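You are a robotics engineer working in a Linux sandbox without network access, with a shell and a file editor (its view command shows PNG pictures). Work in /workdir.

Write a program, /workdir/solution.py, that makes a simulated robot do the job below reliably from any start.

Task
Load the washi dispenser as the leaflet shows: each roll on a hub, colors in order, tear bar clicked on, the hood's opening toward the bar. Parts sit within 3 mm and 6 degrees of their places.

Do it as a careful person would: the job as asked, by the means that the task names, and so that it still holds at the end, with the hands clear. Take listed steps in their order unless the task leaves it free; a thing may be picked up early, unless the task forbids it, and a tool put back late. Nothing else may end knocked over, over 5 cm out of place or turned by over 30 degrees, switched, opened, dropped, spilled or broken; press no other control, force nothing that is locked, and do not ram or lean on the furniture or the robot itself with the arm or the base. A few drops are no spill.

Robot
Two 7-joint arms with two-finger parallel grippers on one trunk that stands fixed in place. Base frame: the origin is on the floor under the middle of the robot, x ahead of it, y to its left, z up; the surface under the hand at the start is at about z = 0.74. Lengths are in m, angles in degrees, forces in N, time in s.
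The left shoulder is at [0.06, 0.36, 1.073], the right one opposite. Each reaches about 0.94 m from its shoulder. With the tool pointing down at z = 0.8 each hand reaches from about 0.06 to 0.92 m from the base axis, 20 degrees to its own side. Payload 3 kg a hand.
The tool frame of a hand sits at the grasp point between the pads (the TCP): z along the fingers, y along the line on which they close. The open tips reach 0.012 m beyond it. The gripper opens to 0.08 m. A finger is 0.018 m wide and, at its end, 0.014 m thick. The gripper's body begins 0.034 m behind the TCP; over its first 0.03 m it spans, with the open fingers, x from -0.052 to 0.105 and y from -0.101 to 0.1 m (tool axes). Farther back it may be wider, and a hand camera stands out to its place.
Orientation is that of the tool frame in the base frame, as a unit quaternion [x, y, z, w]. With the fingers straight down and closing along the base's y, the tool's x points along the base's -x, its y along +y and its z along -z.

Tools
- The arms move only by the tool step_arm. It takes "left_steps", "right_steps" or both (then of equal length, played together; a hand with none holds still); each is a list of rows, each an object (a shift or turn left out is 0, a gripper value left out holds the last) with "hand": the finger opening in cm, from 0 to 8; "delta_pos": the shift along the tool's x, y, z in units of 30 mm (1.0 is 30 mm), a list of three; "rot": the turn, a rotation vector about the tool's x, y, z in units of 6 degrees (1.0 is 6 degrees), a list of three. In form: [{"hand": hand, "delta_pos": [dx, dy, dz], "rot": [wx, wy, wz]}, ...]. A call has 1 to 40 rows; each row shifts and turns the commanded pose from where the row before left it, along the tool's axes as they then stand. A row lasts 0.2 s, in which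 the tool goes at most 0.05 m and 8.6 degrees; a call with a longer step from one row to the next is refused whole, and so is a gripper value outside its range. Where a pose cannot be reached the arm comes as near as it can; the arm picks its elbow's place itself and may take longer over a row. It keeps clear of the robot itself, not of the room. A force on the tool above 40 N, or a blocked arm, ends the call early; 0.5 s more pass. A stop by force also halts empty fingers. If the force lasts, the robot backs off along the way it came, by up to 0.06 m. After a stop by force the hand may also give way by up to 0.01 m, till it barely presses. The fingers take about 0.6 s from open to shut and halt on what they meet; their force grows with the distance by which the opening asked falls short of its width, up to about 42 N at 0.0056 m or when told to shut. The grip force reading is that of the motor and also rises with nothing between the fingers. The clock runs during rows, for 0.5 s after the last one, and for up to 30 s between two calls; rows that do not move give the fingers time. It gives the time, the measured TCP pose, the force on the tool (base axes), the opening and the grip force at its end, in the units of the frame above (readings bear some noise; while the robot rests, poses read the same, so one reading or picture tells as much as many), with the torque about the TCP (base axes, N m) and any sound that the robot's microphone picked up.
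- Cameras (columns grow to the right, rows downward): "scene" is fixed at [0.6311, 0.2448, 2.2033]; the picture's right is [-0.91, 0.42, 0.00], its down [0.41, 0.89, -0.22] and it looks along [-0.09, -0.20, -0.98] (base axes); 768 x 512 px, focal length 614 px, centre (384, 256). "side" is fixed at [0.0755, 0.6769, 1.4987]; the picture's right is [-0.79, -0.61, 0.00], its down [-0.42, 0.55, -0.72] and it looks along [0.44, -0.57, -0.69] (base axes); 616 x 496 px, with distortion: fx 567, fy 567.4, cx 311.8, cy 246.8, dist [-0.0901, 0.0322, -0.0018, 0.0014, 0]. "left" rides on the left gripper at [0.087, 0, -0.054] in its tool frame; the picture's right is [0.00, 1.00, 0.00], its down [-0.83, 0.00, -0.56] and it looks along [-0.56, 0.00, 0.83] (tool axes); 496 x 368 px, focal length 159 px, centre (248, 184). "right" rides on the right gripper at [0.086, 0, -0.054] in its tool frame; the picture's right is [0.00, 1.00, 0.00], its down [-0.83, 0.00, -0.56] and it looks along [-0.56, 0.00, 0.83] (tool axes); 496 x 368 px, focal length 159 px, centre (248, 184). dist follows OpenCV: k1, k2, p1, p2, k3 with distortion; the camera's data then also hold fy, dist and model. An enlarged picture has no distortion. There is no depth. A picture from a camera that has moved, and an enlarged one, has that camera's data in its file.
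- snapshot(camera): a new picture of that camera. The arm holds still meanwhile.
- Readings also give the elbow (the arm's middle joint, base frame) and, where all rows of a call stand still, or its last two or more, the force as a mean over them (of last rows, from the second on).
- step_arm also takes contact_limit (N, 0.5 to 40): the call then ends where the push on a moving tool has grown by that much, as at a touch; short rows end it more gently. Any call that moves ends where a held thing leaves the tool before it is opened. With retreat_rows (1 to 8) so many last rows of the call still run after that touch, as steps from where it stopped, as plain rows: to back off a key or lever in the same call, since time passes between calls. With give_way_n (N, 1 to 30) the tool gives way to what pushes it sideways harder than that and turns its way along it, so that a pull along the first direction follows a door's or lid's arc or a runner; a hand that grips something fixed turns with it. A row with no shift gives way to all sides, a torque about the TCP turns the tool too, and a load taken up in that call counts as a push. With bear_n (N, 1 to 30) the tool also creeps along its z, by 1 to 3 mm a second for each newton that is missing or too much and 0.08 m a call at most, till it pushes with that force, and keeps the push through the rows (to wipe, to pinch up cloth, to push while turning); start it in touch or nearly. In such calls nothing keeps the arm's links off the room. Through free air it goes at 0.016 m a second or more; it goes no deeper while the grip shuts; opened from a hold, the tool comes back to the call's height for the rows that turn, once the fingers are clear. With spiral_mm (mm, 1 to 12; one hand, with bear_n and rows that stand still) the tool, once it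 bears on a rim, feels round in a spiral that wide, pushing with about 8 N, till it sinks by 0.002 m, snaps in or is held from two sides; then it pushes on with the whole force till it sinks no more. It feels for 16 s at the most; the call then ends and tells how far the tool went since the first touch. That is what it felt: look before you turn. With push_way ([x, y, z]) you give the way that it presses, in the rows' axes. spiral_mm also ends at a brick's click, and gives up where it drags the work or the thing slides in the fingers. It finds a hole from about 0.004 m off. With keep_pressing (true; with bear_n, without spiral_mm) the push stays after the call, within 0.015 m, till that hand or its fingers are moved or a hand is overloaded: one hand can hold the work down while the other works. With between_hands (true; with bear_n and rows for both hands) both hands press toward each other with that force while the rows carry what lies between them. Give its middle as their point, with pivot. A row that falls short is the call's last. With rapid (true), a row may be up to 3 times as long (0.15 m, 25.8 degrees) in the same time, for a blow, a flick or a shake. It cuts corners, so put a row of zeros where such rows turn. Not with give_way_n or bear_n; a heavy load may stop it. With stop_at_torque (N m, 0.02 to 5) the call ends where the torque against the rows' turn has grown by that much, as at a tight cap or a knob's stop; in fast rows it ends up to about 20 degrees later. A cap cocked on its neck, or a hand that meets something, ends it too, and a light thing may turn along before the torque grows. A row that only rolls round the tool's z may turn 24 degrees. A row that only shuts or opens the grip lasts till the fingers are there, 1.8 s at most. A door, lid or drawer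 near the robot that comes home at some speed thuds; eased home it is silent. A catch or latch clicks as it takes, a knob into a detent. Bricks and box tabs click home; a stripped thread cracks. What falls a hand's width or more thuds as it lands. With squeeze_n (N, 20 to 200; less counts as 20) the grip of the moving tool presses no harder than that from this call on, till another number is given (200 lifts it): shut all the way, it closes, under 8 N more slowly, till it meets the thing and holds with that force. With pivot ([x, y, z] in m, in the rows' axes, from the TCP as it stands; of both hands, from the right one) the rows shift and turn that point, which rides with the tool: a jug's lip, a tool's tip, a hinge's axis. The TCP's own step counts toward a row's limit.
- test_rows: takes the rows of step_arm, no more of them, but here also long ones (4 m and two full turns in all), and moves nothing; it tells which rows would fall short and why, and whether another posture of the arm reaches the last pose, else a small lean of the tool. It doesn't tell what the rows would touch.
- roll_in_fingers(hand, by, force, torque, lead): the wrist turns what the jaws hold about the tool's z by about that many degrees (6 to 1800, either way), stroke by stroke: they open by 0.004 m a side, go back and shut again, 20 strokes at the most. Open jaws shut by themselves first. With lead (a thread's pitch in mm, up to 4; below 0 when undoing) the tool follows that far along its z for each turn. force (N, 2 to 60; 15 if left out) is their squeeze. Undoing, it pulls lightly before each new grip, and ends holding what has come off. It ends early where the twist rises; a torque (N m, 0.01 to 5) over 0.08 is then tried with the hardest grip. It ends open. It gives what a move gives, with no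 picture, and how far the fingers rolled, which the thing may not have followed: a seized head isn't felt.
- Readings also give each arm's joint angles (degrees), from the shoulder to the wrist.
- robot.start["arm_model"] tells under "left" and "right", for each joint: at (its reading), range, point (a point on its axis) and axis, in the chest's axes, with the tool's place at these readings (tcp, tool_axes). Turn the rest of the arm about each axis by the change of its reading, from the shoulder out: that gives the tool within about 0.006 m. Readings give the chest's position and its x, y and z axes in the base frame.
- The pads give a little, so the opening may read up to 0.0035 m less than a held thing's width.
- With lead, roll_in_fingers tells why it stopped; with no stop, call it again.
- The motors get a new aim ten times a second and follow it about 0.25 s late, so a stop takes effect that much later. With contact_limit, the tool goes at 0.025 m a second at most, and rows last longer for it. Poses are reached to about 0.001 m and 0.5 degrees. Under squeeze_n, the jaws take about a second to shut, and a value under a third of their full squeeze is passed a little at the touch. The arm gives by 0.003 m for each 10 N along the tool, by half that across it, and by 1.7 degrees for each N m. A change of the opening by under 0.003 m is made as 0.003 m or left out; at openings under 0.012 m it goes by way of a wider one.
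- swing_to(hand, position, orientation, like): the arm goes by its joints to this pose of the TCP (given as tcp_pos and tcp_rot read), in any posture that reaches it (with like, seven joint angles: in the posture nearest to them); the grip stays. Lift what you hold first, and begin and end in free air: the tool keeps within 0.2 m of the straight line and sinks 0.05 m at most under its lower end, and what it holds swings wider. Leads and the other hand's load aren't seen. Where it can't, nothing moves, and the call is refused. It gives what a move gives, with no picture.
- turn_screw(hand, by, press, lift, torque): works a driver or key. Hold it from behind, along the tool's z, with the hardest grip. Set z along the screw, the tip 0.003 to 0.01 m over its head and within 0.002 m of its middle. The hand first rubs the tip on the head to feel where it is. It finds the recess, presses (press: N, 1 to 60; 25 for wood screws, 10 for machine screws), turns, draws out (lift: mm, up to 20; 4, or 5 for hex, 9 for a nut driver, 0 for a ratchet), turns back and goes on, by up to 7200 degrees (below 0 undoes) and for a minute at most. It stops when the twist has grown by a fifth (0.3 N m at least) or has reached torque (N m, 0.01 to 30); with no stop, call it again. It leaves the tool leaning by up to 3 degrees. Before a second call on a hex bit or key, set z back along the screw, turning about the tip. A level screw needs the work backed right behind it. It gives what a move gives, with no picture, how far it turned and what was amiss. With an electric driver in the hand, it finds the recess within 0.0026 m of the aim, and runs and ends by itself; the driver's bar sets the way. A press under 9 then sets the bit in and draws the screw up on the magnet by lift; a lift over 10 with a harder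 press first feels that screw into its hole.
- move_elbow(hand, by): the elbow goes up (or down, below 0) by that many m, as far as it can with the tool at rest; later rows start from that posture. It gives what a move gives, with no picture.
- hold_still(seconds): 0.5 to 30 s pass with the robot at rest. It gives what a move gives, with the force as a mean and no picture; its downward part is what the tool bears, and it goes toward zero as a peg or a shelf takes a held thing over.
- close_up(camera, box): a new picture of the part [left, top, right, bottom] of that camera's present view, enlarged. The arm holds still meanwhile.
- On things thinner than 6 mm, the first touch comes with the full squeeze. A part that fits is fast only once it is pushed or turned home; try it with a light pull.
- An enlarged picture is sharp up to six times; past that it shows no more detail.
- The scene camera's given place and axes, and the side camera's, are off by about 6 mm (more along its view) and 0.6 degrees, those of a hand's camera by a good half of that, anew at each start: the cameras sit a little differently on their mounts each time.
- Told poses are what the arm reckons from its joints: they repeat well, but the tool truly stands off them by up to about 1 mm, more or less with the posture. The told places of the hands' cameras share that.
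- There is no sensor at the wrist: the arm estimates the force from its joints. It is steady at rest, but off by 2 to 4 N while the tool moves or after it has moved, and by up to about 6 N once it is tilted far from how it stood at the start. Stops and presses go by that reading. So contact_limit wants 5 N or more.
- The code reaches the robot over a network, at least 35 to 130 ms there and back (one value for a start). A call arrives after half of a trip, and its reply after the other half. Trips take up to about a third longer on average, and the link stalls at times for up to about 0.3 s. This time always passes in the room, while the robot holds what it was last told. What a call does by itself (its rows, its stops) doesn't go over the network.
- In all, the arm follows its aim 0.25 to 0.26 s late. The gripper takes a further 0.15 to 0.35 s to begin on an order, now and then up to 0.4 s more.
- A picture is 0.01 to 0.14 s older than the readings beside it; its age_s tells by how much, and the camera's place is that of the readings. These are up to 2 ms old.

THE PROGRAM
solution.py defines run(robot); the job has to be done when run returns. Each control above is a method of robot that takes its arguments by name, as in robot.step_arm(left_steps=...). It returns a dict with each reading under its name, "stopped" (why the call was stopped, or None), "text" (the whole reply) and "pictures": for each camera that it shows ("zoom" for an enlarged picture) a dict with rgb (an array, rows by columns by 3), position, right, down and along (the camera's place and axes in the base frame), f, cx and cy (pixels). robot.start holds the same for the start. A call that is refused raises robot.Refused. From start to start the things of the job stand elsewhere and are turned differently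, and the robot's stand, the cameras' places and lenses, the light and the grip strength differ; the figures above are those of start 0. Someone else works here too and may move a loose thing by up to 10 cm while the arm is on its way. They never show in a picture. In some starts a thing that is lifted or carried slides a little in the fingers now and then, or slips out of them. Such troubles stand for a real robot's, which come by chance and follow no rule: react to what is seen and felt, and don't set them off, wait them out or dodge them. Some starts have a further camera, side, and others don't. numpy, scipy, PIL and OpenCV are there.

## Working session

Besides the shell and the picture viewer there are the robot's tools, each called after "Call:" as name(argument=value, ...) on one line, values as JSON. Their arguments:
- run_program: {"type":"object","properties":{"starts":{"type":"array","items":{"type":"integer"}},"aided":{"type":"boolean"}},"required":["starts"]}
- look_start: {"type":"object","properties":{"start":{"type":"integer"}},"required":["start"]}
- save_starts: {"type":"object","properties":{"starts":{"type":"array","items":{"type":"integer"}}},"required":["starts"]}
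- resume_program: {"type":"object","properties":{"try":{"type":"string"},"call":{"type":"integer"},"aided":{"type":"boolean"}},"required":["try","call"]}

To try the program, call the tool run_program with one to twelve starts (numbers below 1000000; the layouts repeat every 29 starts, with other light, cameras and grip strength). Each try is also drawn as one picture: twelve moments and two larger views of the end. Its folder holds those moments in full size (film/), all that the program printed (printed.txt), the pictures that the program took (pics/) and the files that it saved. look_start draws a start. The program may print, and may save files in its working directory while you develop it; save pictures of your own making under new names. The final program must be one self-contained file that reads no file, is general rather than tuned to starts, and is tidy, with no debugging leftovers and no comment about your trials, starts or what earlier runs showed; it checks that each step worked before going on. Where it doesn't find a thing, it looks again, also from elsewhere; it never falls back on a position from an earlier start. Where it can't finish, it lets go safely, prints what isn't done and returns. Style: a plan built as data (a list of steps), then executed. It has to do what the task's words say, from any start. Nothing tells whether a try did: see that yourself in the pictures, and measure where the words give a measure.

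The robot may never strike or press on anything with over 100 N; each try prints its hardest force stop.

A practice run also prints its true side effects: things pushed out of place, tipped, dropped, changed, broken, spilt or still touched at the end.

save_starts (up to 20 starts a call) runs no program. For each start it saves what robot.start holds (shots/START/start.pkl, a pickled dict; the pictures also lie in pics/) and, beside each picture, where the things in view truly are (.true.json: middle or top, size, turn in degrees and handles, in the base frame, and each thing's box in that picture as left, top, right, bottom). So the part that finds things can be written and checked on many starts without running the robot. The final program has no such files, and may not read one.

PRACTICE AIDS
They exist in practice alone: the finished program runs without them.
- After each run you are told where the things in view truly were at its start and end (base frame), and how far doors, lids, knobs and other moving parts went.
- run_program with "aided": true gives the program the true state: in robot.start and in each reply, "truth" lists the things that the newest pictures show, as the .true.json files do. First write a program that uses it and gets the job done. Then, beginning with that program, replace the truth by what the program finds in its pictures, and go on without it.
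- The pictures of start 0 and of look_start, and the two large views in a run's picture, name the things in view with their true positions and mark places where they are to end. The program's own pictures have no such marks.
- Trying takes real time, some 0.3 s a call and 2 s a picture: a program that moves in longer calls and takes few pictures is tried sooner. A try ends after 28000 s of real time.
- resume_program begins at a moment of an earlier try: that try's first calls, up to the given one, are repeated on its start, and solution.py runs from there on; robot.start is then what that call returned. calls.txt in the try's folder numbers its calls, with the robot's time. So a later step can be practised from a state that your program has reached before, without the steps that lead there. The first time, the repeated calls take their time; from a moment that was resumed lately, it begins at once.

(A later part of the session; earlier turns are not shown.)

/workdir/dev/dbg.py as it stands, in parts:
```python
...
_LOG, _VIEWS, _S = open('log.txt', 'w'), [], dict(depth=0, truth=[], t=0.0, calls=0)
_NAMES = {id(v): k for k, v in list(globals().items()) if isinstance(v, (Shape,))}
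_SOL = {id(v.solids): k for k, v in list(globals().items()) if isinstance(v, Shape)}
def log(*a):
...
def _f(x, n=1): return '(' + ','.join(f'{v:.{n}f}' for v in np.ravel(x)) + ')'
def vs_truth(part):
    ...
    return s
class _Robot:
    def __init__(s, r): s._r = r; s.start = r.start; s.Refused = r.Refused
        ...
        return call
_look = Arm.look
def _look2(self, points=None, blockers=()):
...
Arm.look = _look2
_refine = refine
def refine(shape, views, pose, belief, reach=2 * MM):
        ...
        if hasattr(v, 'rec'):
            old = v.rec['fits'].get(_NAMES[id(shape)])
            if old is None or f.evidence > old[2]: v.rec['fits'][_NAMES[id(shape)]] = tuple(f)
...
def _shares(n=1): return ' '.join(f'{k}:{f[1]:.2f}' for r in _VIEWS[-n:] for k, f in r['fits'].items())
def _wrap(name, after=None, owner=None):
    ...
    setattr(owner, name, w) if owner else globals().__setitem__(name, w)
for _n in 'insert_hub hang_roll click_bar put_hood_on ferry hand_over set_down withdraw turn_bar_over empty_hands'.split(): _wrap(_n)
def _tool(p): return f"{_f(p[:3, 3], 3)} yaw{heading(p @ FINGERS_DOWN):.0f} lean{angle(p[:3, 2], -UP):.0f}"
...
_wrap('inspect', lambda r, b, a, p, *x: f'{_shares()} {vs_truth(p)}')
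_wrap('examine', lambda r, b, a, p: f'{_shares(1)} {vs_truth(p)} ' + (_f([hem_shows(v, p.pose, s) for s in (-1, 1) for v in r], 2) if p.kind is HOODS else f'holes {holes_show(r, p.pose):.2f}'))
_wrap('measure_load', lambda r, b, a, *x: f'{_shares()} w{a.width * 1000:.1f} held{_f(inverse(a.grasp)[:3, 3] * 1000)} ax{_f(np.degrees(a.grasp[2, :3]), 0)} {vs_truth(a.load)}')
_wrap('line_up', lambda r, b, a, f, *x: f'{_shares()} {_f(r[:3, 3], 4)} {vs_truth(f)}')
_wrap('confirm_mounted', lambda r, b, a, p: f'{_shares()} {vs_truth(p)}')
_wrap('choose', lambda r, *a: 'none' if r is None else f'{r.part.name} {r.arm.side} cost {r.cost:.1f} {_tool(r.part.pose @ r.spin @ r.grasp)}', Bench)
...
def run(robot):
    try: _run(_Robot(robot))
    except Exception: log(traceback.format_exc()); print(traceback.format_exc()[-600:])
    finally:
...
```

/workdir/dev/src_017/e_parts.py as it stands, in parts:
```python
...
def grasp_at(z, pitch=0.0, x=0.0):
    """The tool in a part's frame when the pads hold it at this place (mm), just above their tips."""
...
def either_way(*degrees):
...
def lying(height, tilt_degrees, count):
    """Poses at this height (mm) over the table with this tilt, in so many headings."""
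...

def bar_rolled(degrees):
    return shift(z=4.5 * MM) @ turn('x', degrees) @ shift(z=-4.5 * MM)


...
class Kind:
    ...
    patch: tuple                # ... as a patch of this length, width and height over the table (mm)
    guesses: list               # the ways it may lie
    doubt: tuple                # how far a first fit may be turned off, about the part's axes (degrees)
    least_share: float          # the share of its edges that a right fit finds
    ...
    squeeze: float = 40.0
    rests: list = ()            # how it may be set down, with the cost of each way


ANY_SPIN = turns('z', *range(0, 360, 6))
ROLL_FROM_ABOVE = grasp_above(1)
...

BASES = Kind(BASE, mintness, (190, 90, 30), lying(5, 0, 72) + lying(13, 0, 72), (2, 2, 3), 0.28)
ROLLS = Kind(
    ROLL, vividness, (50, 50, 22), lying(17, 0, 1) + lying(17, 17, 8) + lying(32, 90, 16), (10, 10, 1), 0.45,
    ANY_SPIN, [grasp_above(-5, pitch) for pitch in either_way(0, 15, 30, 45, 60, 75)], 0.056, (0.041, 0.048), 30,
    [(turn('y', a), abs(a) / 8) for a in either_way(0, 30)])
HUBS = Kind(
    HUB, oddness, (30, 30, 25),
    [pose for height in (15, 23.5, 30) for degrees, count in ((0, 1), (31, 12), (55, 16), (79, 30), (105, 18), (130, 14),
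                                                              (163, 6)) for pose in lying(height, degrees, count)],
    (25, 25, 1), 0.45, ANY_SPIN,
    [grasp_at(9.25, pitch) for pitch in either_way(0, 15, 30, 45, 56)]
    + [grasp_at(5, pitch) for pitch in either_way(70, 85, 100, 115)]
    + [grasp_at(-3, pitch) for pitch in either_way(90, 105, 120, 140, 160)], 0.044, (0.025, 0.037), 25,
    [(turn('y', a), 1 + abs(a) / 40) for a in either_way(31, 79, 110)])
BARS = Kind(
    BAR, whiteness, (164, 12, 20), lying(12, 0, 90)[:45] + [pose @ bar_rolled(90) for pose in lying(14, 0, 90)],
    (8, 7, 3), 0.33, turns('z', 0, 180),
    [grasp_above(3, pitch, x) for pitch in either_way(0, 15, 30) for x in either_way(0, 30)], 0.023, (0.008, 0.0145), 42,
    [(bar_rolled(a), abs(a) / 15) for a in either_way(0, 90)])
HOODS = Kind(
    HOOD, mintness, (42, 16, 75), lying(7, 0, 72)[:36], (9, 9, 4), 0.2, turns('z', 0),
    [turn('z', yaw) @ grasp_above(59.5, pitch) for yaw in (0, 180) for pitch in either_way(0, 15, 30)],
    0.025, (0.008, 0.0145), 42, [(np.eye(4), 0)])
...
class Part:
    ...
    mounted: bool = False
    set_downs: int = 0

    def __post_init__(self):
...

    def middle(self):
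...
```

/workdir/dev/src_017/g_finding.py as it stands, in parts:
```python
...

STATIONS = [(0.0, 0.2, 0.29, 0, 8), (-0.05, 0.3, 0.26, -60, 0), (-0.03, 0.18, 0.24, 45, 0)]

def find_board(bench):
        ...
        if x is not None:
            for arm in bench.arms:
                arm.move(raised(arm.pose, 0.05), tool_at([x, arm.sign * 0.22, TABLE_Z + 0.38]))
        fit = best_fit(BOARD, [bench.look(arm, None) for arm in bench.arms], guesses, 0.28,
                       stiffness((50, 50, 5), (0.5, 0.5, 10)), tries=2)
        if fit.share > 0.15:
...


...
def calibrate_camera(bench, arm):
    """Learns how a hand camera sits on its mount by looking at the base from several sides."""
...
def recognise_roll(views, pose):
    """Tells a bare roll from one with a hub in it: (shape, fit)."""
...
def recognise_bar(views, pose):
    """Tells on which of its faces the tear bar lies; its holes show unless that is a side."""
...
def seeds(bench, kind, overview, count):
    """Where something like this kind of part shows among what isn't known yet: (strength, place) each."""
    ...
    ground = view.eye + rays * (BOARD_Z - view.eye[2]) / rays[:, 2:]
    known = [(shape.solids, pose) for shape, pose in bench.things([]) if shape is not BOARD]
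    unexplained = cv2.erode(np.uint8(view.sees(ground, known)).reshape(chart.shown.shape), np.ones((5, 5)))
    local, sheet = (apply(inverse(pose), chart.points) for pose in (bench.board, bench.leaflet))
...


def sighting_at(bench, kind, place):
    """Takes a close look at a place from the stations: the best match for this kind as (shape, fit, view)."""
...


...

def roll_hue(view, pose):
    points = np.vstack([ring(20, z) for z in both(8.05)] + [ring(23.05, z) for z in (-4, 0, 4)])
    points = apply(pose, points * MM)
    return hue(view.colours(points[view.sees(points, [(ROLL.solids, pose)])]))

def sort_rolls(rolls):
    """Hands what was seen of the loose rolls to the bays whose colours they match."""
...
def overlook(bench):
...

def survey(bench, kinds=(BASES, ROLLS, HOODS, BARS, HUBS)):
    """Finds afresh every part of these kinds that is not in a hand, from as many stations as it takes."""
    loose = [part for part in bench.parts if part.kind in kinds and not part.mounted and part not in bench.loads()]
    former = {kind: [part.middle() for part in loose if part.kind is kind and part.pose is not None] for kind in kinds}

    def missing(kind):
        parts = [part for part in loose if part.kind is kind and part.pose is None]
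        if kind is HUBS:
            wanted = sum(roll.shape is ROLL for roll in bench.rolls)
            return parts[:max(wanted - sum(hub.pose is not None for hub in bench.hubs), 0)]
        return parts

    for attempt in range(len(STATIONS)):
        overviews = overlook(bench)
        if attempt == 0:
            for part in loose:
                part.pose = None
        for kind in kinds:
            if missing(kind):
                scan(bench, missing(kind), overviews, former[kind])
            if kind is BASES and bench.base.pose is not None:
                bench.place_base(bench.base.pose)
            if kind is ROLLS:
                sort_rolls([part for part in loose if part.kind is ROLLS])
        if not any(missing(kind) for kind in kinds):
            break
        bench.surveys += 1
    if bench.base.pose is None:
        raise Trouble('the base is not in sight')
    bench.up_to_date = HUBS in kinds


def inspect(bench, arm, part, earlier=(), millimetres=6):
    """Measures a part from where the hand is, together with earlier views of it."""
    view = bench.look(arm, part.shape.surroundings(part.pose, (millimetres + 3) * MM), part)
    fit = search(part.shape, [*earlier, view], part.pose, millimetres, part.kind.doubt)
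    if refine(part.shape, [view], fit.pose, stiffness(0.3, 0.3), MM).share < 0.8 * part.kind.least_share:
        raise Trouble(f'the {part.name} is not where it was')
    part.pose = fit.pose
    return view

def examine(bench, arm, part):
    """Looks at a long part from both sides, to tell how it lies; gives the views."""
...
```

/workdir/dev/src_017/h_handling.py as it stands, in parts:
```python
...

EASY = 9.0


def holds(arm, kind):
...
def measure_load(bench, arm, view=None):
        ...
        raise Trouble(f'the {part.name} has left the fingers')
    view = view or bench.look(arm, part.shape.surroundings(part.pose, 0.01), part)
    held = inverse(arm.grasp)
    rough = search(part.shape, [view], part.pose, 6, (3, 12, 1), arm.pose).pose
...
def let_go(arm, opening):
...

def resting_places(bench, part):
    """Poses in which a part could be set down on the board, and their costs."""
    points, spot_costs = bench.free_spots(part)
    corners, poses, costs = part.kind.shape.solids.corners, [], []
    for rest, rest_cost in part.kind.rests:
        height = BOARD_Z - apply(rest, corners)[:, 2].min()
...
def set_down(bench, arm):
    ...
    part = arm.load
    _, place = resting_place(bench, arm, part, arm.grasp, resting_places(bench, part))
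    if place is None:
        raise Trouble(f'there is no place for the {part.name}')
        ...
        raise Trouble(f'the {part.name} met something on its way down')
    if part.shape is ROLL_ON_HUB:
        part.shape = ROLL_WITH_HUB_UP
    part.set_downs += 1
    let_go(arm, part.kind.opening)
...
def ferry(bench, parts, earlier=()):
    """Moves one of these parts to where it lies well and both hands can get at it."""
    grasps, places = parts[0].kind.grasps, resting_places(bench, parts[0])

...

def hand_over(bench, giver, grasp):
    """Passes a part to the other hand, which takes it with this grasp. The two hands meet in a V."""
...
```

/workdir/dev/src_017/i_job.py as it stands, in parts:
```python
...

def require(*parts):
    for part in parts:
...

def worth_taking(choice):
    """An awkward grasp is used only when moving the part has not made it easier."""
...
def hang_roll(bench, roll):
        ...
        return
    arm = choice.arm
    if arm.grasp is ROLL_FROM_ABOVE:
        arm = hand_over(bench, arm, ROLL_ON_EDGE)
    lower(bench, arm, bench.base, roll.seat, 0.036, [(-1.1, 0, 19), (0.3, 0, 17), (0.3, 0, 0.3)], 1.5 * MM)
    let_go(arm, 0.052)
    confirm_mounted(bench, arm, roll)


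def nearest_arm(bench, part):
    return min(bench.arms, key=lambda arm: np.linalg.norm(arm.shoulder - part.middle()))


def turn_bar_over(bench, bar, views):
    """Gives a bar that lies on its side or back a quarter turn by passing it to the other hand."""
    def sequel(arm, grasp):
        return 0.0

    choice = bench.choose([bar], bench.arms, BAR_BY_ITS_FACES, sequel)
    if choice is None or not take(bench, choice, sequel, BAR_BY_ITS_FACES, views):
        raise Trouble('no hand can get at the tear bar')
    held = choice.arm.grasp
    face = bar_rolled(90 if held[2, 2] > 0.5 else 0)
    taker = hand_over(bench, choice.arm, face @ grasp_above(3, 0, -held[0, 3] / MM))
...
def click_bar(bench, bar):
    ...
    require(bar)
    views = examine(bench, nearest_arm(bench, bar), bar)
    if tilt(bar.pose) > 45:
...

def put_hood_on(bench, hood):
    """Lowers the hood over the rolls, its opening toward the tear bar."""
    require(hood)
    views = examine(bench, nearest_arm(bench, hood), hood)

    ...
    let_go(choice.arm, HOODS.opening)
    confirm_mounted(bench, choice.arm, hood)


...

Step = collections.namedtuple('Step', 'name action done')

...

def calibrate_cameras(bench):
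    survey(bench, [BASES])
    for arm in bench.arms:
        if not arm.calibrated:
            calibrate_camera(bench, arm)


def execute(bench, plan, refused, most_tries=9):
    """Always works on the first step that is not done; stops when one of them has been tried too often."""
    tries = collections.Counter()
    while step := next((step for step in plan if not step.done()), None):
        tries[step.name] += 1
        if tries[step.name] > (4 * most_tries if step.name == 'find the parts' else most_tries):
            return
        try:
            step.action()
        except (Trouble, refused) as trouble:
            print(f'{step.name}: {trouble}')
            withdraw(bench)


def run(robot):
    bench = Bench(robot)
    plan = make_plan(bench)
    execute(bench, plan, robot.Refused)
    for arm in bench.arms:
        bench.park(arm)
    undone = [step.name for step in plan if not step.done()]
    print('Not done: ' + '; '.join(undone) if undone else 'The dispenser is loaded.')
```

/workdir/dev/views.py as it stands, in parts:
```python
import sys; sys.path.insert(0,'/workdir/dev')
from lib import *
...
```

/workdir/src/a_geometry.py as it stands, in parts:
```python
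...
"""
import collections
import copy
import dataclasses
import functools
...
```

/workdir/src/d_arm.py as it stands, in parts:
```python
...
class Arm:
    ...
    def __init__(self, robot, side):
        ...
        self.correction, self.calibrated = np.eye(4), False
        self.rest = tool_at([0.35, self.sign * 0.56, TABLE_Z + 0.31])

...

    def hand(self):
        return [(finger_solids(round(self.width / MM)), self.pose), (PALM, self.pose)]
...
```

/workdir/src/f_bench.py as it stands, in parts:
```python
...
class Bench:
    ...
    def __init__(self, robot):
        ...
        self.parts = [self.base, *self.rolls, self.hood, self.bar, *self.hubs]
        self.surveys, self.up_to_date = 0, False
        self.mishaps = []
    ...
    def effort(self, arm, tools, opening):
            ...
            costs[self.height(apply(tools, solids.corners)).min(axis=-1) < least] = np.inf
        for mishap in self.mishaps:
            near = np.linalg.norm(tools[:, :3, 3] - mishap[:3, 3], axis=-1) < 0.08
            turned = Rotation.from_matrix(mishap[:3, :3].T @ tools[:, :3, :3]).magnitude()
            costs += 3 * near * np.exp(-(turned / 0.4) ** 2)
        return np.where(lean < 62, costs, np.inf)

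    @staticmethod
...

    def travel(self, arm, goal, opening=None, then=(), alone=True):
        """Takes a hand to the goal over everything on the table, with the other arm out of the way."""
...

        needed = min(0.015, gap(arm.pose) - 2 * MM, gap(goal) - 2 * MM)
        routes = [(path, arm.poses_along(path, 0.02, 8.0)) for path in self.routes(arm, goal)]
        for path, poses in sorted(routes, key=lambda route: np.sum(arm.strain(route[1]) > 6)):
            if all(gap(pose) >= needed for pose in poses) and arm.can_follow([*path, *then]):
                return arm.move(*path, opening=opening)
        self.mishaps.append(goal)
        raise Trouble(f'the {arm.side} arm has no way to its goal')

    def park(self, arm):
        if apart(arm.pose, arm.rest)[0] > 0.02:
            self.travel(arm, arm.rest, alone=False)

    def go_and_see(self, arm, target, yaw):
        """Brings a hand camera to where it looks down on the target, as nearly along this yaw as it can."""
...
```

```bash
cd /workdir; cat > /tmp/ed.py <<'E'
def sub(f,a,b,n=1):
    s=open('/workdir/src/'+f).read()
    assert s.count(a)>=1,(f,a)
    assert n==0 or s.count(a)==n,(f,a,s.count(a))
    open('/workdir/src/'+f,'w').write(s.replace(a,b))
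def between(f,a,b,new):
    s=open('/workdir/src/'+f).read()
    i=s.index(a); j=len(s) if b is None else s.index(b,i+1)
    open('/workdir/src/'+f,'w').write(s[:i]+new+s[j:])
E
cp /tmp/ed.py dev/ed.py; python - <<'E'
import sys; sys.path.insert(0,'/workdir/dev')
from ed import *
sub('d_arm.py','tool_at([0.35, self.sign * 0.56, TABLE_Z + 0.31])','tool_at([0.55, self.sign * 0.6, TABLE_Z + 0.31])')
# ---- parts
sub('e_parts.py','''def bar_rolled(''','''def tumbled(heights, tilts):
    """Poses of a round part at all these heights and tilts."""
    return [pose for height in heights for degrees in tilts
            for pose in lying(height, degrees, max(round(24 * np.sin(np.radians(degrees))), 1))]


def bar_rolled(''')
sub('e_parts.py','''    guesses: list               # the ways it may lie
''','''    guesses: list               # the ways it usually lies
''')
sub('e_parts.py','''    rests: list = ()            # how it may be set down, with the cost of each way
''','''    rests: list = ()            # how it may be set down, with the cost of each way
    after_a_fall: list = ()     # further ways it may lie
''')
sub('e_parts.py',"(2, 2, 3), 0.28)","(2, 2, 3), 0.27)")
sub('e_parts.py','''    [(turn('y', a), abs(a) / 8) for a in either_way(0, 30)])''','''    [(turn('y', a), abs(a) / 8) for a in either_way(0, 30)], tumbled((18, 32, 47, 62), (0, 20, 38, 56, 73, 90)))''')
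between('e_parts.py','''    [pose for height in (15, 23.5, 30)''','''    [grasp_at(9.25, pitch)''','''    tumbled((15, 23.5, 30), (0, 31, 55, 79, 105, 130, 163)), (25, 25, 1), 0.43, ANY_SPIN,
''')
sub('e_parts.py','''    HUB, oddness, (30, 30, 25),
    tumbled''','''    HUB, oddness, (30, 30, 25), tumbled''')
sub('e_parts.py','''for a in either_way(31, 79, 110)])''','''for a in either_way(31, 79, 110)],
    tumbled((42, 56, 70), (0, 31, 55, 79, 105, 130, 163)))''')
sub('e_parts.py',"(8, 7, 3), 0.33,","(8, 7, 3), 0.28,")
sub('e_parts.py',"(9, 9, 4), 0.2,","(9, 9, 4), 0.18,")
sub('e_parts.py','''    set_downs: int = 0
''','''    set_downs: int = 0
''')
# ---- finding
between('g_finding.py','def sighting_at(','def roll_hue(','''def along_ray(eye, place, poses):
    """The poses, each moved over its own level to where the eye sees it in line with the place."""
    poses = np.array(poses)
    poses[:, :3, 3] = eye + np.outer((poses[:, 2, 3] - eye[2]) / (place[2] - eye[2]), place - eye)
    return poses


def sighting_at(bench, kind, place):
    """Takes a close look at a place from the stations: the best match for this kind as (shape, fit, view)."""
    around = place + box(*[both(0.8 * kind.shape.radius + 0.018)] * 2, both(0.03))
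    arms = bench.arms if kind in (BARS, HOODS) else [bench.arms[int(place[1] < bench.board[1, 3])]]
    views = [bench.look(arm, around) for arm in arms]
    guesses = shift(*place[:2]) @ np.array(kind.guesses)
    if kind is BASES:
        loaded = base_shape(*(i for i, roll in enumerate(bench.rolls) if roll.mounted))
        return BASE, best_fit(loaded, views, guesses, 0.035, stiffness(20, 3), tries=6), views[0]
    fit = best_fit(kind.shape, views, guesses, 0.022, tries=6)
    if kind.after_a_fall and fit.share < SURE * kind.least_share:
        guesses = along_ray(views[0].eye, place, kind.after_a_fall)
        fit = strongest([fit, best_fit(kind.shape, views, guesses, 0.022, tries=8)])
    fit = strongest([fit, search(kind.shape, views, fit.pose, 6, kind.doubt)])
    return *(recognise_roll(views, fit.pose) if kind is ROLLS else (kind.shape, fit)), views[0]


def scan(bench, parts, overviews, former):
    """Tries likely places until these parts of one kind are found; doubtful matches count only at the end."""
    kind, missing, doubtful = parts[0].kind, list(parts), []
    places = [(np.inf, place) for place in former]
    places += [seed for overview in overviews for seed in seeds(bench, kind, overview, len(parts) + 3)]

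    def free(place):
        return all(solids.distance(apply(inverse(pose), place)) > 4 * MM
                   for solids, pose in bench.obstacles(bench.base) if solids is not BOARD.bulk)

    def accept(shape, fit, view):
        if missing and fit.share > kind.least_share and free(apply(fit.pose, shape.middle)):
            part = missing.pop(0)
            part.shape, part.pose = shape, fit.pose
            if kind is ROLLS:
                part.seen_hue = roll_hue(view, fit.pose)

    for strength, place in sorted(places, key=lambda seed: -seed[0]):
        if missing and strength > 0.03 and free(place):
            sighting = sighting_at(bench, kind, place)
            if sighting[1].share > SURE * kind.least_share:
                accept(*sighting)
            else:
                doubtful.append(sighting)
    for sighting in sorted(doubtful, key=lambda sighting: -sighting[1].share):
        accept(*sighting)


''')
sub('g_finding.py','''STATIONS = [''','''SURE = 1.3      # times the least share of a kind
# Where the hands look from: ahead of and beside the board's middle, height, yaw and pitch.
STATIONS = [''')
sub('g_finding.py','view.sees(ground, known)','view.behind(known).sees(ground)')
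sub('g_finding.py','''    known = [(shape.solids, pose) for shape, pose in bench.things([]) if shape is not BOARD]
    unexplained = cv2.erode(np.uint8(view.behind(known).sees(ground))''','''    unexplained = cv2.erode(np.uint8(bench.focus(view).sees(ground))''')
sub('g_finding.py','view.sees(points, [(ROLL.solids, pose)])','view.behind([(ROLL.solids, pose)]).sees(points)')
between('g_finding.py','def survey(','def inspect(','''def survey(bench, kinds=(BASES, ROLLS, HOODS, BARS, HUBS)):
    """Finds afresh every part of these kinds that is not in a hand, from as many stations as it takes."""
    sought = [part for part in bench.parts if part.kind in kinds and part not in bench.loads()]
    loose = {kind: [part for part in sought if part.kind is kind and not part.mounted] for kind in kinds}
    former = {kind: [part.middle() for part in loose[kind] if part.pose is not None] for kind in kinds}

    def missing(kind):
        parts = [part for part in loose[kind] if part.pose is None]
        if kind is HUBS:
            wanted = sum(roll.shape is ROLL for roll in bench.rolls)
            return parts[:max(wanted - sum(hub.pose is not None for hub in bench.hubs), 0)]
        return parts

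    for attempt in range(len(STATIONS)):
        overviews = overlook(bench)
        for part in sought if attempt == 0 else []:
            part.pose = None
        for kind in kinds:
            if missing(kind):
                scan(bench, missing(kind), overviews, former[kind])
            if bench.base.pose is None:
                break
            bench.place_base(bench.base.pose)
            if kind is ROLLS:
                sort_rolls(loose[ROLLS])
        if not any(missing(kind) for kind in kinds):
            break
        bench.surveys += 1
    require(bench.base)
    bench.up_to_date = HUBS in kinds


def require(*parts):
    for part in parts:
        if part.pose is None:
            raise Trouble(f'the {part.name} is not in sight')


''')
between('g_finding.py','def examine(',None,'''def look_from_both_sides(bench, part):
    """Views of a long part from its two sides, by the nearer hand."""
    arm, views = min(bench.arms, key=lambda arm: np.linalg.norm(arm.shoulder - part.middle())), []
    for side in sorted(both(90), key=lambda side: abs(wrap(heading(part.pose) + side - heading(arm.pose) + 180))):
        bench.go_and_see(arm, part.middle(), heading(part.pose) + side)
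        views.append(bench.look(arm, part.shape.surroundings(part.pose, 0.015), part))
    return views


def examine(bench, part):
    """Tells how the tear bar or the hood lies; gives the views that show it."""
    views = look_from_both_sides(bench, part)
    fit = search(part.shape, views, part.pose, 8, part.kind.doubt)
    if part.kind is BARS:
        fit = recognise_bar(views, fit.pose)
    if fit.share < part.kind.least_share:
        raise Trouble(f'the {part.name} is not where it was')
    part.pose = fit.pose
    if part.kind is HOODS:
        open_side, closed_side = (np.nanmean([hem_shows(view, fit.pose, side) for view in views]) for side in both(1))
        if open_side > closed_side:
            part.pose = fit.pose @ turn('z', 180)
    return views


def track(bench, part, views):
    """Measures the base, or a roll, that lies flat and about where it was."""
    views, belief = [bench.focus(view, part) for view in views], stiffness((3, 3, 1), (0.3, 0.3, 1))
    fit = strongest([refine(part.shape, views, part.pose, belief),
                     best_fit(part.shape, views, part.pose @ turns('z', -2, 0, 2), 0.014, belief, tries=3)])
    if fit.share < 0.7 * part.kind.least_share:
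        raise Trouble(f'the {part.name} is not where it was')
    part.pose = fit.pose
    if part is bench.base:
        bench.place_base(fit.pose)


def confirm_mounted(bench, parts, views):
    """Checks that these parts sit in their places on the base."""
    track(bench, bench.base, views)
    for part in parts:
        place, clear = bench.base.pose @ part.seat, [bench.focus(view, part) for view in views]
        fit = strongest([refine(part.shape, clear, place, stiffness(2, 2)), search(part.shape, clear, place, 4, (3, 3, 3))])
        distance = np.linalg.norm(apply(fit.pose, part.shape.middle) - apply(place, part.shape.middle))
        part.mounted = (fit.share > 0.65 * part.kind.least_share and distance < 2.8 * MM
                        and angle(fit.pose[:3, 2], place[:3, 2]) < 5.5)
        if not part.mounted:
            raise Trouble(f'the {part.name} does not sit in its place')
        part.pose = place
''')
# ---- handling
sub('h_handling.py','''    view = view or bench.look(arm, part.shape.surroundings(part.pose, 0.01), part)
''','''    view = bench.focus(view or bench.look(arm, part.shape.surroundings(part.pose, 0.01)), part)
''')
sub('h_handling.py','''def resting_places(bench, part):
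    """Poses in which a part could be set down on the board, and their costs."""''','''def resting_places(bench, part, rests):
    """Poses in which a part could be set down on the board, and their costs."""''')
sub('h_handling.py','in part.kind.rests:','in rests:')
sub('h_handling.py','''    _, place = resting_place(bench, arm, part, arm.grasp, resting_places(bench, part))
''','''    as_it_hangs = (FINGERS_DOWN @ inverse(arm.grasp)) * [1, 1, 1, 0] + np.diag([0, 0, 0, 1])
    places = resting_places(bench, part, [*part.kind.rests, (as_it_hangs, 12)])
    _, place = resting_place(bench, arm, part, arm.grasp, places)
''')
sub('h_handling.py','''    if part.shape is ROLL_ON_HUB:
        part.shape = ROLL_WITH_HUB_UP
    part.set_downs''','''    if part.shape is ROLL_ON_HUB and tilt(part.pose) < 45:
        part.shape = ROLL_WITH_HUB_UP
    part.set_downs''')
sub('h_handling.py','resting_places(bench, parts[0])','resting_places(bench, parts[0], parts[0].kind.rests)')
between('h_handling.py','def hand_over(',None,'''def meeting_place(bench, giver, grasp, opening):
    """Where a part is best passed on to the other hand, so that the two hands form a V over the board."""
    part, taker = giver.load, bench.other(giver)
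    backs = -giver.grasp[:3, 2], -grasp[:3, 2]
    up, left = unit(backs[0] + backs[1]), giver.sign * unit(backs[0] - backs[1])
    meeting = shift(*part.shape.middle)
    meeting[:3, :3] = np.column_stack([np.cross(left, up), left, up])
    points, spot_costs = bench.free_spots(part)
    options = box(range(len(points)), (0.12, 0.16), either_way(0, 15, 30))
    poses = np.array([shift(*points[int(i)] + height * UP) @ turn('z', yaw) for i, height, yaw in options])
    poses = poses @ inverse(meeting)
    costs = spot_costs[options[:, 0].astype(int)] / 2 + options[:, 1] / 0.04 + (options[:, 2] / 30) ** 2
    obstacles, holds_at = bench.obstacles(part), ((giver, giver.grasp), (taker, grasp), (taker, grasp @ WAITING))
    _, i = lightest(costs + sum(arm.strain(poses @ hold) + bench.ill_luck(poses @ hold) for arm, hold in holds_at),
                    lambda i: sum(bench.crowding(poses[i] @ hold, opening, obstacles) for _, hold in holds_at))
    if i is None:
        raise Trouble('the hands have no place to meet')
    return poses[i]


def hand_over(bench, giver, grasp):
    """Passes a part to the other hand, which takes it with this grasp; gives that hand."""
    part, taker, opening = giver.load, bench.other(giver), giver.load.kind.opening + 0.005
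    bench.travel(giver, meeting_place(bench, giver, grasp, opening) @ giver.grasp)
    measure_load(bench, giver)
    if gap_to(giver.hand(), PALM, part.pose @ grasp) < 3 * MM:
        raise Trouble(f'the {part.name} has turned too far in the fingers')
    bench.travel(taker, part.pose @ grasp @ WAITING, opening, then=[part.pose @ grasp], alone=False)
    view = bench.look(taker, part.shape.surroundings(part.pose, 0.01), part)
    fit = search(part.shape, [view], part.pose, 5, (2, 2, 2))
    if fit.share < 0.7 * part.kind.least_share:
        raise Trouble(f'the other hand does not see the {part.name}')
    gap = gap_to(giver.hand()[:1], finger_solids(round(opening / MM)), part.pose @ grasp)
    for clearance in 3 * MM, 4.5 * MM:
        hold = raised(grasp, min(gap - clearance, 0))
        taker.settle(fit.pose @ hold @ shift(z=-0.04))
        if taker.feel(fit.pose @ hold) < 3 * MM:
            break
    else:
        raise Trouble('the hands met too early')
    taker.settle(fit.pose @ hold, 0.6 * MM)
    taker.grip(0, part.kind.squeeze)
    if not holds(taker, part.kind):
        raise Trouble(f'the other hand missed the {part.name}')
    taker.load, taker.grasp, giver.load, giver.grasp = part, hold, None, None
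    giver.grip(opening)
    giver.move(giver.pose @ shift(z=-0.08))
    return taker


def line_up(bench, arm, fixture, seat, height):
    """Brings the load to this height over its seat in the fixture, seeing both in one picture."""
    part = arm.load
    for _ in range(3):
        points = np.vstack([part.shape.surroundings(pose, 0.012) for pose in (part.pose, fixture.pose @ seat)])
        view = bench.look(arm, points)
        measure_load(bench, arm, view)
        track(bench, fixture, [view])
        seated = fixture.pose @ seat @ arm.grasp
        if bench.crowding(seated, arm.width, bench.obstacles(part, fixture, *bench.rolls)) == np.inf:
            raise Trouble(f'the {part.name} has turned too far in the fingers')
        near = apart(arm.pose, raised(seated, height))[0] < 3 * MM
        arm.settle(raised(seated, height))
        if near:
            break


def lower(bench, arm, fixture, seat, height, stages, tolerance):
    """Lowers the load into its seat through these shifts (mm), and lines it up again whenever it is stopped."""
    bench.travel(arm, raised(fixture.pose @ seat @ arm.grasp, height + 0.02), then=[fixture.pose @ seat @ arm.grasp])
    for _ in range(3):
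        line_up(bench, arm, fixture, seat, height)
        goal, above, axes = fixture.pose @ seat @ arm.grasp, arm.pose, turn('z', heading(fixture.pose))
        if all(arm.feel(shift(*apply(axes, stage) * MM) @ goal) < tolerance for stage in stages):
            return goal
        arm.move(above)
    raise Trouble(f'the {arm.load.name} does not go into its place')
''')
sub('h_handling.py','EASY = 9.0\n','EASY = 9.0                  # the cost up to which a part is taken as it lies\nWAITING = shift(z=-0.06)    # where a hand stands before it takes a part over\n')
sub('f_bench.py','''        for mishap in self.mishaps:
            near = np.linalg.norm(tools[:, :3, 3] - mishap[:3, 3], axis=-1) < 0.08
            turned = Rotation.from_matrix(mishap[:3, :3].T @ tools[:, :3, :3]).magnitude()
            costs += 3 * near * np.exp(-(turned / 0.4) ** 2)
        return np.where(lean < 62, costs, np.inf)
''','''        return np.where(lean < 62, costs + self.ill_luck(tools), np.inf)

    def ill_luck(self, tools):
        """A surcharge on poses like those at which something has gone wrong."""
        costs = np.zeros(len(tools))
        for mishap in self.mishaps:
            near = np.linalg.norm(tools[:, :3, 3] - mishap[:3, 3], axis=-1) < 0.08
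            turned = Rotation.from_matrix(mishap[:3, :3].T @ tools[:, :3, :3]).magnitude()
            costs += 3 * near * np.exp(-(turned / 0.4) ** 2)
        return costs
''')
between('f_bench.py','''        needed = min(0.015''','''    def park(''','''        needed = min(0.015, gap(arm.pose) - 2 * MM, gap(goal) - 2 * MM)
        routes = [(path, arm.poses_along(path, 0.02, 8.0)) for path in self.routes(arm, goal)]
        for path, poses in sorted(routes, key=lambda route: np.sum(arm.strain(route[1]) > 6)):
            if all(gap(pose) >= needed for pose in poses) and arm.can_follow([*path, *then]):
                return arm.move(*path, opening=opening)
        if abs(arm.joints[2]) > 45 and may_unwind:
            self.travel(arm, raised(arm.pose, max(TABLE_Z + 0.3 - arm.pose[2, 3], 0)), alone=False, may_unwind=False)
            arm.unwind()
            return self.travel(arm, goal, opening, then, alone, may_unwind=False)
        self.mishaps.append(goal)
        raise Trouble(f'the {arm.side} arm has no way to its goal')

''')
sub('f_bench.py','then=(), alone=True):','then=(), alone=True, may_unwind=True):')
# ---- job
between('i_job.py','def require(','def worth_taking','')
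sub('i_job.py','''    let_go(arm, 0.052)
    confirm_mounted(bench, arm, roll)


def nearest_arm(bench, part):
    return min(bench.arms, key=lambda arm: np.linalg.norm(arm.shoulder - part.middle()))
''','''    let_go(arm, 0.052)
    confirm_mounted(bench, [roll], [bench.look(arm, roll.shape.surroundings(roll.pose, 0.02))])
''')
sub('i_job.py','examine(bench, nearest_arm(bench, bar), bar)','examine(bench, bar)')
sub('i_job.py','examine(bench, nearest_arm(bench, hood), hood)','examine(bench, hood)')
between('i_job.py','''    arm = choice.arm
    goal = lower(bench, arm, bench.base, seats''','def put_hood_on','''    arm = choice.arm
    seat = seats[seat_cost(bench, arm, bar, seats, arm.grasp)[1]]
    arm.sounds.clear()
    goal = lower(bench, arm, bench.base, seat, 0.012, [(0, 0, 0)], 5 * MM)
    for force in 32, 38:
        arm.feel(raised(goal, -0.015), force, step=0.001)
        arm.move(goal)
        if any(word in sound for sound in arm.sounds for word in ('snap', 'click')):
            break
    else:
        raise Trouble('the tear bar does not click')
    bar.mounted = True
    let_go(arm, 0.0155)


def check_assembly(bench):
    """Makes sure that all rolls hang in their bays before the hood covers them."""
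    confirm_mounted(bench, bench.rolls, look_from_both_sides(bench, bench.base))
    bench.checked = True


''')
sub('i_job.py','''    confirm_mounted(bench, choice.arm, hood)
''','''    confirm_mounted(bench, [hood], look_from_both_sides(bench, hood))
''')
sub('i_job.py','''    for arm in bench.arms:
        if arm.load and arm.load.shape is ROLL_ON_HUB and angle(arm.grasp[:3, 2], -UP) > 65:
            arm = hand_over(bench, arm, ROLL_FROM_ABOVE)
        if arm.load:''','''    for arm in bench.arms:
        if arm.load:''')
sub('f_bench.py','self.surveys, self.up_to_date = 0, False','self.surveys, self.up_to_date, self.checked = 0, False, False')
between('i_job.py','Step = collections',None,'''def calibrate_cameras(bench):
    survey(bench, [BASES])
    for arm in bench.arms:
        if not arm.calibrated:
            calibrate_camera(bench, arm)


def clear_hands(bench):
    for arm in bench.arms:
        bench.park(arm)


Step = collections.namedtuple('Step', 'name action subjects done tries', defaults=[4])


def make_plan(bench):
    """The steps of the job, and those that end the work whether or not the job is done."""
    def mounting(name, action, part):
        return Step(name, action, [part], lambda: part.mounted, 8)

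    emptying = Step('empty the hands', empty_hands, [], lambda: not bench.loads())
    job = [Step('find the board', find_board, [], lambda: bench.board is not None, 2),
           Step('read the leaflet', read_leaflet, [], lambda: bench.leaflet is not None, 2),
           Step('calibrate the hand cameras', calibrate_cameras, [], lambda: all(a.calibrated for a in bench.arms)),
           emptying,
           Step('find the parts', survey, [], lambda: bench.up_to_date)]
    for roll in bench.rolls:
        job += [Step(f'put a hub into {roll.name}', insert_hub, [roll], lambda roll=roll: roll.shape is not ROLL, 12),
                mounting(f'hang {roll.name} in its bay', hang_roll, roll)]
    job += [mounting('click the tear bar on', click_bar, bench.bar),
            Step('check the rolls', check_assembly, [], lambda: bench.checked),
            mounting('put the hood on', put_hood_on, bench.hood)]
    return job, [emptying, Step('take the hands away', clear_hands, [], lambda: all(a.parked() for a in bench.arms))]


def execute(bench, plan, refused):
    """Always works on the first step that is not done, until one has used up its tries."""
    tries = collections.Counter()
    while (step := next((step for step in plan if not step.done()), None)) and tries[step.name] < step.tries:
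        try:
            if not bench.composed:
                withdraw(bench)
            step.action(bench, *step.subjects)
        except (Trouble, refused) as trouble:
            print(f'{step.name}: {trouble}')
        tries[step.name] = 0 if step.done() else tries[step.name] + 1


def run(robot):
    bench = Bench(robot)
    job, ending = make_plan(bench)
    execute(bench, job, robot.Refused)
    execute(bench, ending, robot.Refused)
    undone = [step.name for step in job + ending[1:] if not step.done()]
    print('Not done: ' + '; '.join(undone) if undone else 'The dispenser is loaded.')
''')
sub('i_job.py','''            if not bench.composed:
                withdraw(bench)
''','')
sub('i_job.py','''            print(f'{step.name}: {trouble}')
''','''            print(f'{step.name}: {trouble}')
            with contextlib.suppress(refused):
                withdraw(bench)
''')
sub('a_geometry.py','import collections\n','import collections\nimport contextlib\n')
sub('f_bench.py','if apart(arm.pose, arm.rest)[0] > 0.02:','if not arm.parked():')
sub('d_arm.py','''    def hand(self):''','''    def parked(self):
        return apart(self.pose, self.rest)[0] < 0.02

    def hand(self):''')
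E
python - <<'E'
s=open('/workdir/dev/dbg.py').read()
a=s.index('_look = Arm.look'); b=s.index('_refine = refine')
s=s[:a]+'''_look = Bench.look
def _look2(bench, self, points, *subjects):
    v = _look(bench, self, points, *subjects); p = _S['pic']
    v.rec = dict(side=self.side, tool=self.pose, width=self.width, corr=self.correction, truth=_S['truth'], fits={},
                 who=[f.name for f in traceback.extract_stack()[-7:-1] if f.name not in ('w', 'look', '<listcomp>', '<lambda>', 'execute')][-2:],
                 blockers=[(_SOL[id(s)], q) for s, q in v.blockers if id(s) in _SOL], load=self.load and (_NAMES[id(self.load.shape)], self.load.pose),
                 jpg=cv2.imencode('.jpg', p['rgb'][..., :3], [1, 97])[1], cam={k: p[k] for k in p if k != 'rgb'})
    _VIEWS.append(v.rec); return v
Bench.look = _look2
_print = print
def print(*a, **k):
    if 'file' not in k:
        _S['n'] = _S.get('n', 0) + 1; log('PRINT', *a)
        a = [str(x)[:130] for x in a]
        if _S['n'] > 4 and not a[0].startswith(('Not done', 'The disp', 'Trace', 'FINAL')): return
    _print(*a, **k)
'''+s[b:]
s=s.replace("_NAMES[id(shape)]","_NAMES.get(id(shape), 'BASE')")
s=s.replace("_wrap('examine', lambda r, b, a, p:","_wrap('examine', lambda r, b, p:")
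s=s.replace("_wrap('line_up', lambda r, b, a, f, *x: f'{_shares()} {_f(r[:3, 3], 4)} {vs_truth(f)}')","_wrap('track', lambda r, b, f, v: f'{_shares(1)} {vs_truth(f)}')")
s=s.replace("_wrap('confirm_mounted', lambda r, b, a, p: f'{_shares()} {vs_truth(p)}')","_wrap('confirm_mounted', lambda r, b, ps, v: f'{_shares()} ' + ' | '.join(seat_error(p) for p in ps))\n_wrap('unwind', lambda r, a: f'{a.side} {_f(a.joints, 0)}', Arm)\n_wrap('travel', lambda r, b, a, *x: f'{a.side[0]} {_tool(a.pose)} J{_f(a.joints, 0)}', Bench)")
s=s.replace("class _Robot:","""def seat_error(part):
    key = {ROLLS: 'roll', BARS: 'bar', HOODS: 'hood'}[part.kind]
    B = [t for t in _S['truth'] if 'base' in t['name']]; T = [t for t in _S['truth'] if key in t['name']]
    if not (B and T): return part.name
    base = shift(*B[0]['centre'][:2], BOARD_Z) @ turn('z', B[0]['yaw']); m = apply(base @ part.seat, part.kind.shape.middle)
    t = min(T, key=lambda t: np.linalg.norm(t['centre'] - m))
    return f"{t['name']} {_f((t['centre'] - m) @ base[:3, :3] * 1000)} T{t['tilt']:.0f}" + (f" dY{wrap(t['yaw'] - B[0]['yaw']):.0f}" if key != 'roll' else '')
class _Robot:""")
s=s.replace("'insert_hub hang_roll","'check_assembly insert_hub hang_roll")
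s=s.replace("print(traceback.format_exc()[-600:])","_print(traceback.format_exc()[-600:])")
open('/workdir/dev/dbg.py','w').write(s)
E
dev/build.sh; cat > /tmp/t.py <<'E'
import sys; sys.path.insert(0,'/workdir/dev')
from views import *
import time
n=0
for run,filled in (('017_start9',4),('017_start17',None),('017_start0',5)):
  V=load(run)
  for i,r in enumerate(V,1):
    if i>110 and r['who'][-1]=='sighting_at' and 'BASE' in r['fits'] and filled:
        B=[t for t in r['truth'] if 'base' in t['name']]
        if not B: continue
        c=np.array(B[0]['centre']); f0=r['fits']['BASE']
        if np.linalg.norm(apply(f0[0],BASE.middle)-c)>0.04: continue
        n+=1
        if n%8: continue
        v=View(dict(r['cam'],rgb=cv2.imdecode(r['jpg'],1)),r['corr'],[(finger_solids(round(r['width']*1000)),r['tool']),(PALM,r['tool'])])
        t=time.time(); k=sum(1 for t_ in r['truth'] if 'roll' in t_['name'] and abs(t_['centre'][2]-0.788)<0.002)
        f=best_fit(base_shape(*range(min(k,filled))),[v],shift(*(c[:2]+[0.01,-0.012]))@np.array(BASES.guesses),0.035,stiffness(20,3),tries=6)
        print(run,i,k,round(f0[1],2),(apply(f0[0],BASE.middle)-c)*1000//1,'->',round(f.share,2),(apply(f.pose,BASE.middle)-c)*1000//1,round(wrap(heading(f.pose)-B[0]['yaw'])),round(time.time()-t,1))
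E
python /tmp/t.py | head -30
```

```text
1893 solution.py
017_start9 124 4 0.49 [ 1. -2. -1.] -> 0.38 [ 1. -2. -1.] 0 1.5
017_start9 154 4 0.45 [ 2. -1.  0.] -> 0.35 [ 1. -1.  0.] 0 1.4
017_start9 188 4 0.24 [  2. -24.  -1.] -> 0.35 [ 3. -1. -2.] 0 1.4
017_start9 221 4 0.46 [ 1. -1.  0.] -> 0.35 [ 1. -1.  0.] 0 1.5
017_start9 232 4 0.12 [-18.  -2.  -2.] -> 0.41 [ 2. -1.  0.] 1 1.4
017_start9 260 4 0.41 [ 2. -1. -2.] -> 0.34 [ 2. -2. -2.] 0 1.4
017_start9 277 4 0.28 [ 2.  9. -2.] -> 0.41 [ 1. -1.  0.] 1 1.4
017_start9 298 4 0.47 [ 1. -2. -2.] -> 0.38 [ 1. -2. -1.] 0 1.4
017_start9 320 4 0.21 [ 0. 10.  4.] -> 0.34 [ 2. -1. -1.] 1 1.3
017_start9 330 4 0.14 [-14.  -2.  -2.] -> 0.4 [ 2. -1.  0.] 1 1.4
017_start9 358 4 0.45 [ 2. -2.  0.] -> 0.35 [ 1. -2.  0.] 0 1.4
017_start9 368 4 0.44 [ 2. -1.  0.] -> 0.41 [ 1. -1.  0.] 1 1.4
017_start9 396 4 0.43 [ 2. -2.  0.] -> 0.34 [ 2. -2.  0.] 0 1.4
017_start9 422 4 0.45 [ 2. -1.  0.] -> 0.36 [ 2. -1.  0.] 0 1.4
017_start9 436 4 0.47 [ 1. -2. -1.] -> 0.38 [ 1. -2. -1.] 0 1.4
017_start9 446 4 0.1 [-9.  4. -7.] -> 0.4 [ 4. -1.  0.] 1 1.4
017_start9 466 4 0.33 [ 1. -5.  0.] -> 0.37 [ 1. -2. -1.] 0 1.4
017_start9 481 4 0.55 [ 2. -1.  0.] -> 0.41 [ 2. -1.  1.] 1 1.4
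017_start9 514 4 0.55 [ 2. -1.  0.] -> 0.41 [ 2. -1.  1.] 1 1.4
017_start9 550 4 0.32 [ 2. 31.  0.] -> 0.35 [ 2. -1.  2.] 1 1.4
017_start9 581 4 0.29 [  2. -34.   0.] -> 0.36 [ 2. -1.  0.] 0 1.4
017_start9 613 4 0.45 [ 4. -1.  0.] -> 0.4 [ 4. -1.  0.] 1 1.4
017_start9 660 4 0.18 [  2. -38.  -1.] -> 0.35 [ 1. -1.  0.] 0 1.4
017_start9 693 4 0.44 [ 4. -1.  0.] -> 0.4 [ 4. -1.  0.] 1 1.4
017_start9 711 4 0.28 [ 2. 31.  0.] -> 0.4 [ 2. -1.  1.] 1 1.4
017_start9 751 4 0.3 [ 2. 31.  1.] -> 0.41 [ 3. -1.  1.] 1 1.4
017_start9 790 4 0.26 [  1. -35.  -1.] -> 0.37 [ 1. -2. -1.] 0 1.4
017_start9 829 4 0.46 [ 1. -2. -2.] -> 0.38 [ 1. -2. -2.] 0 1.4
017_start9 866 4 0.47 [ 2. -1.  0.] -> 0.34 [ 2. -1.  1.] 1 1.4
017_start9 907 4 0.24 [ 2. 21.  0.] -> 0.35 [ 2. -1.  1.] 1 1.4
```

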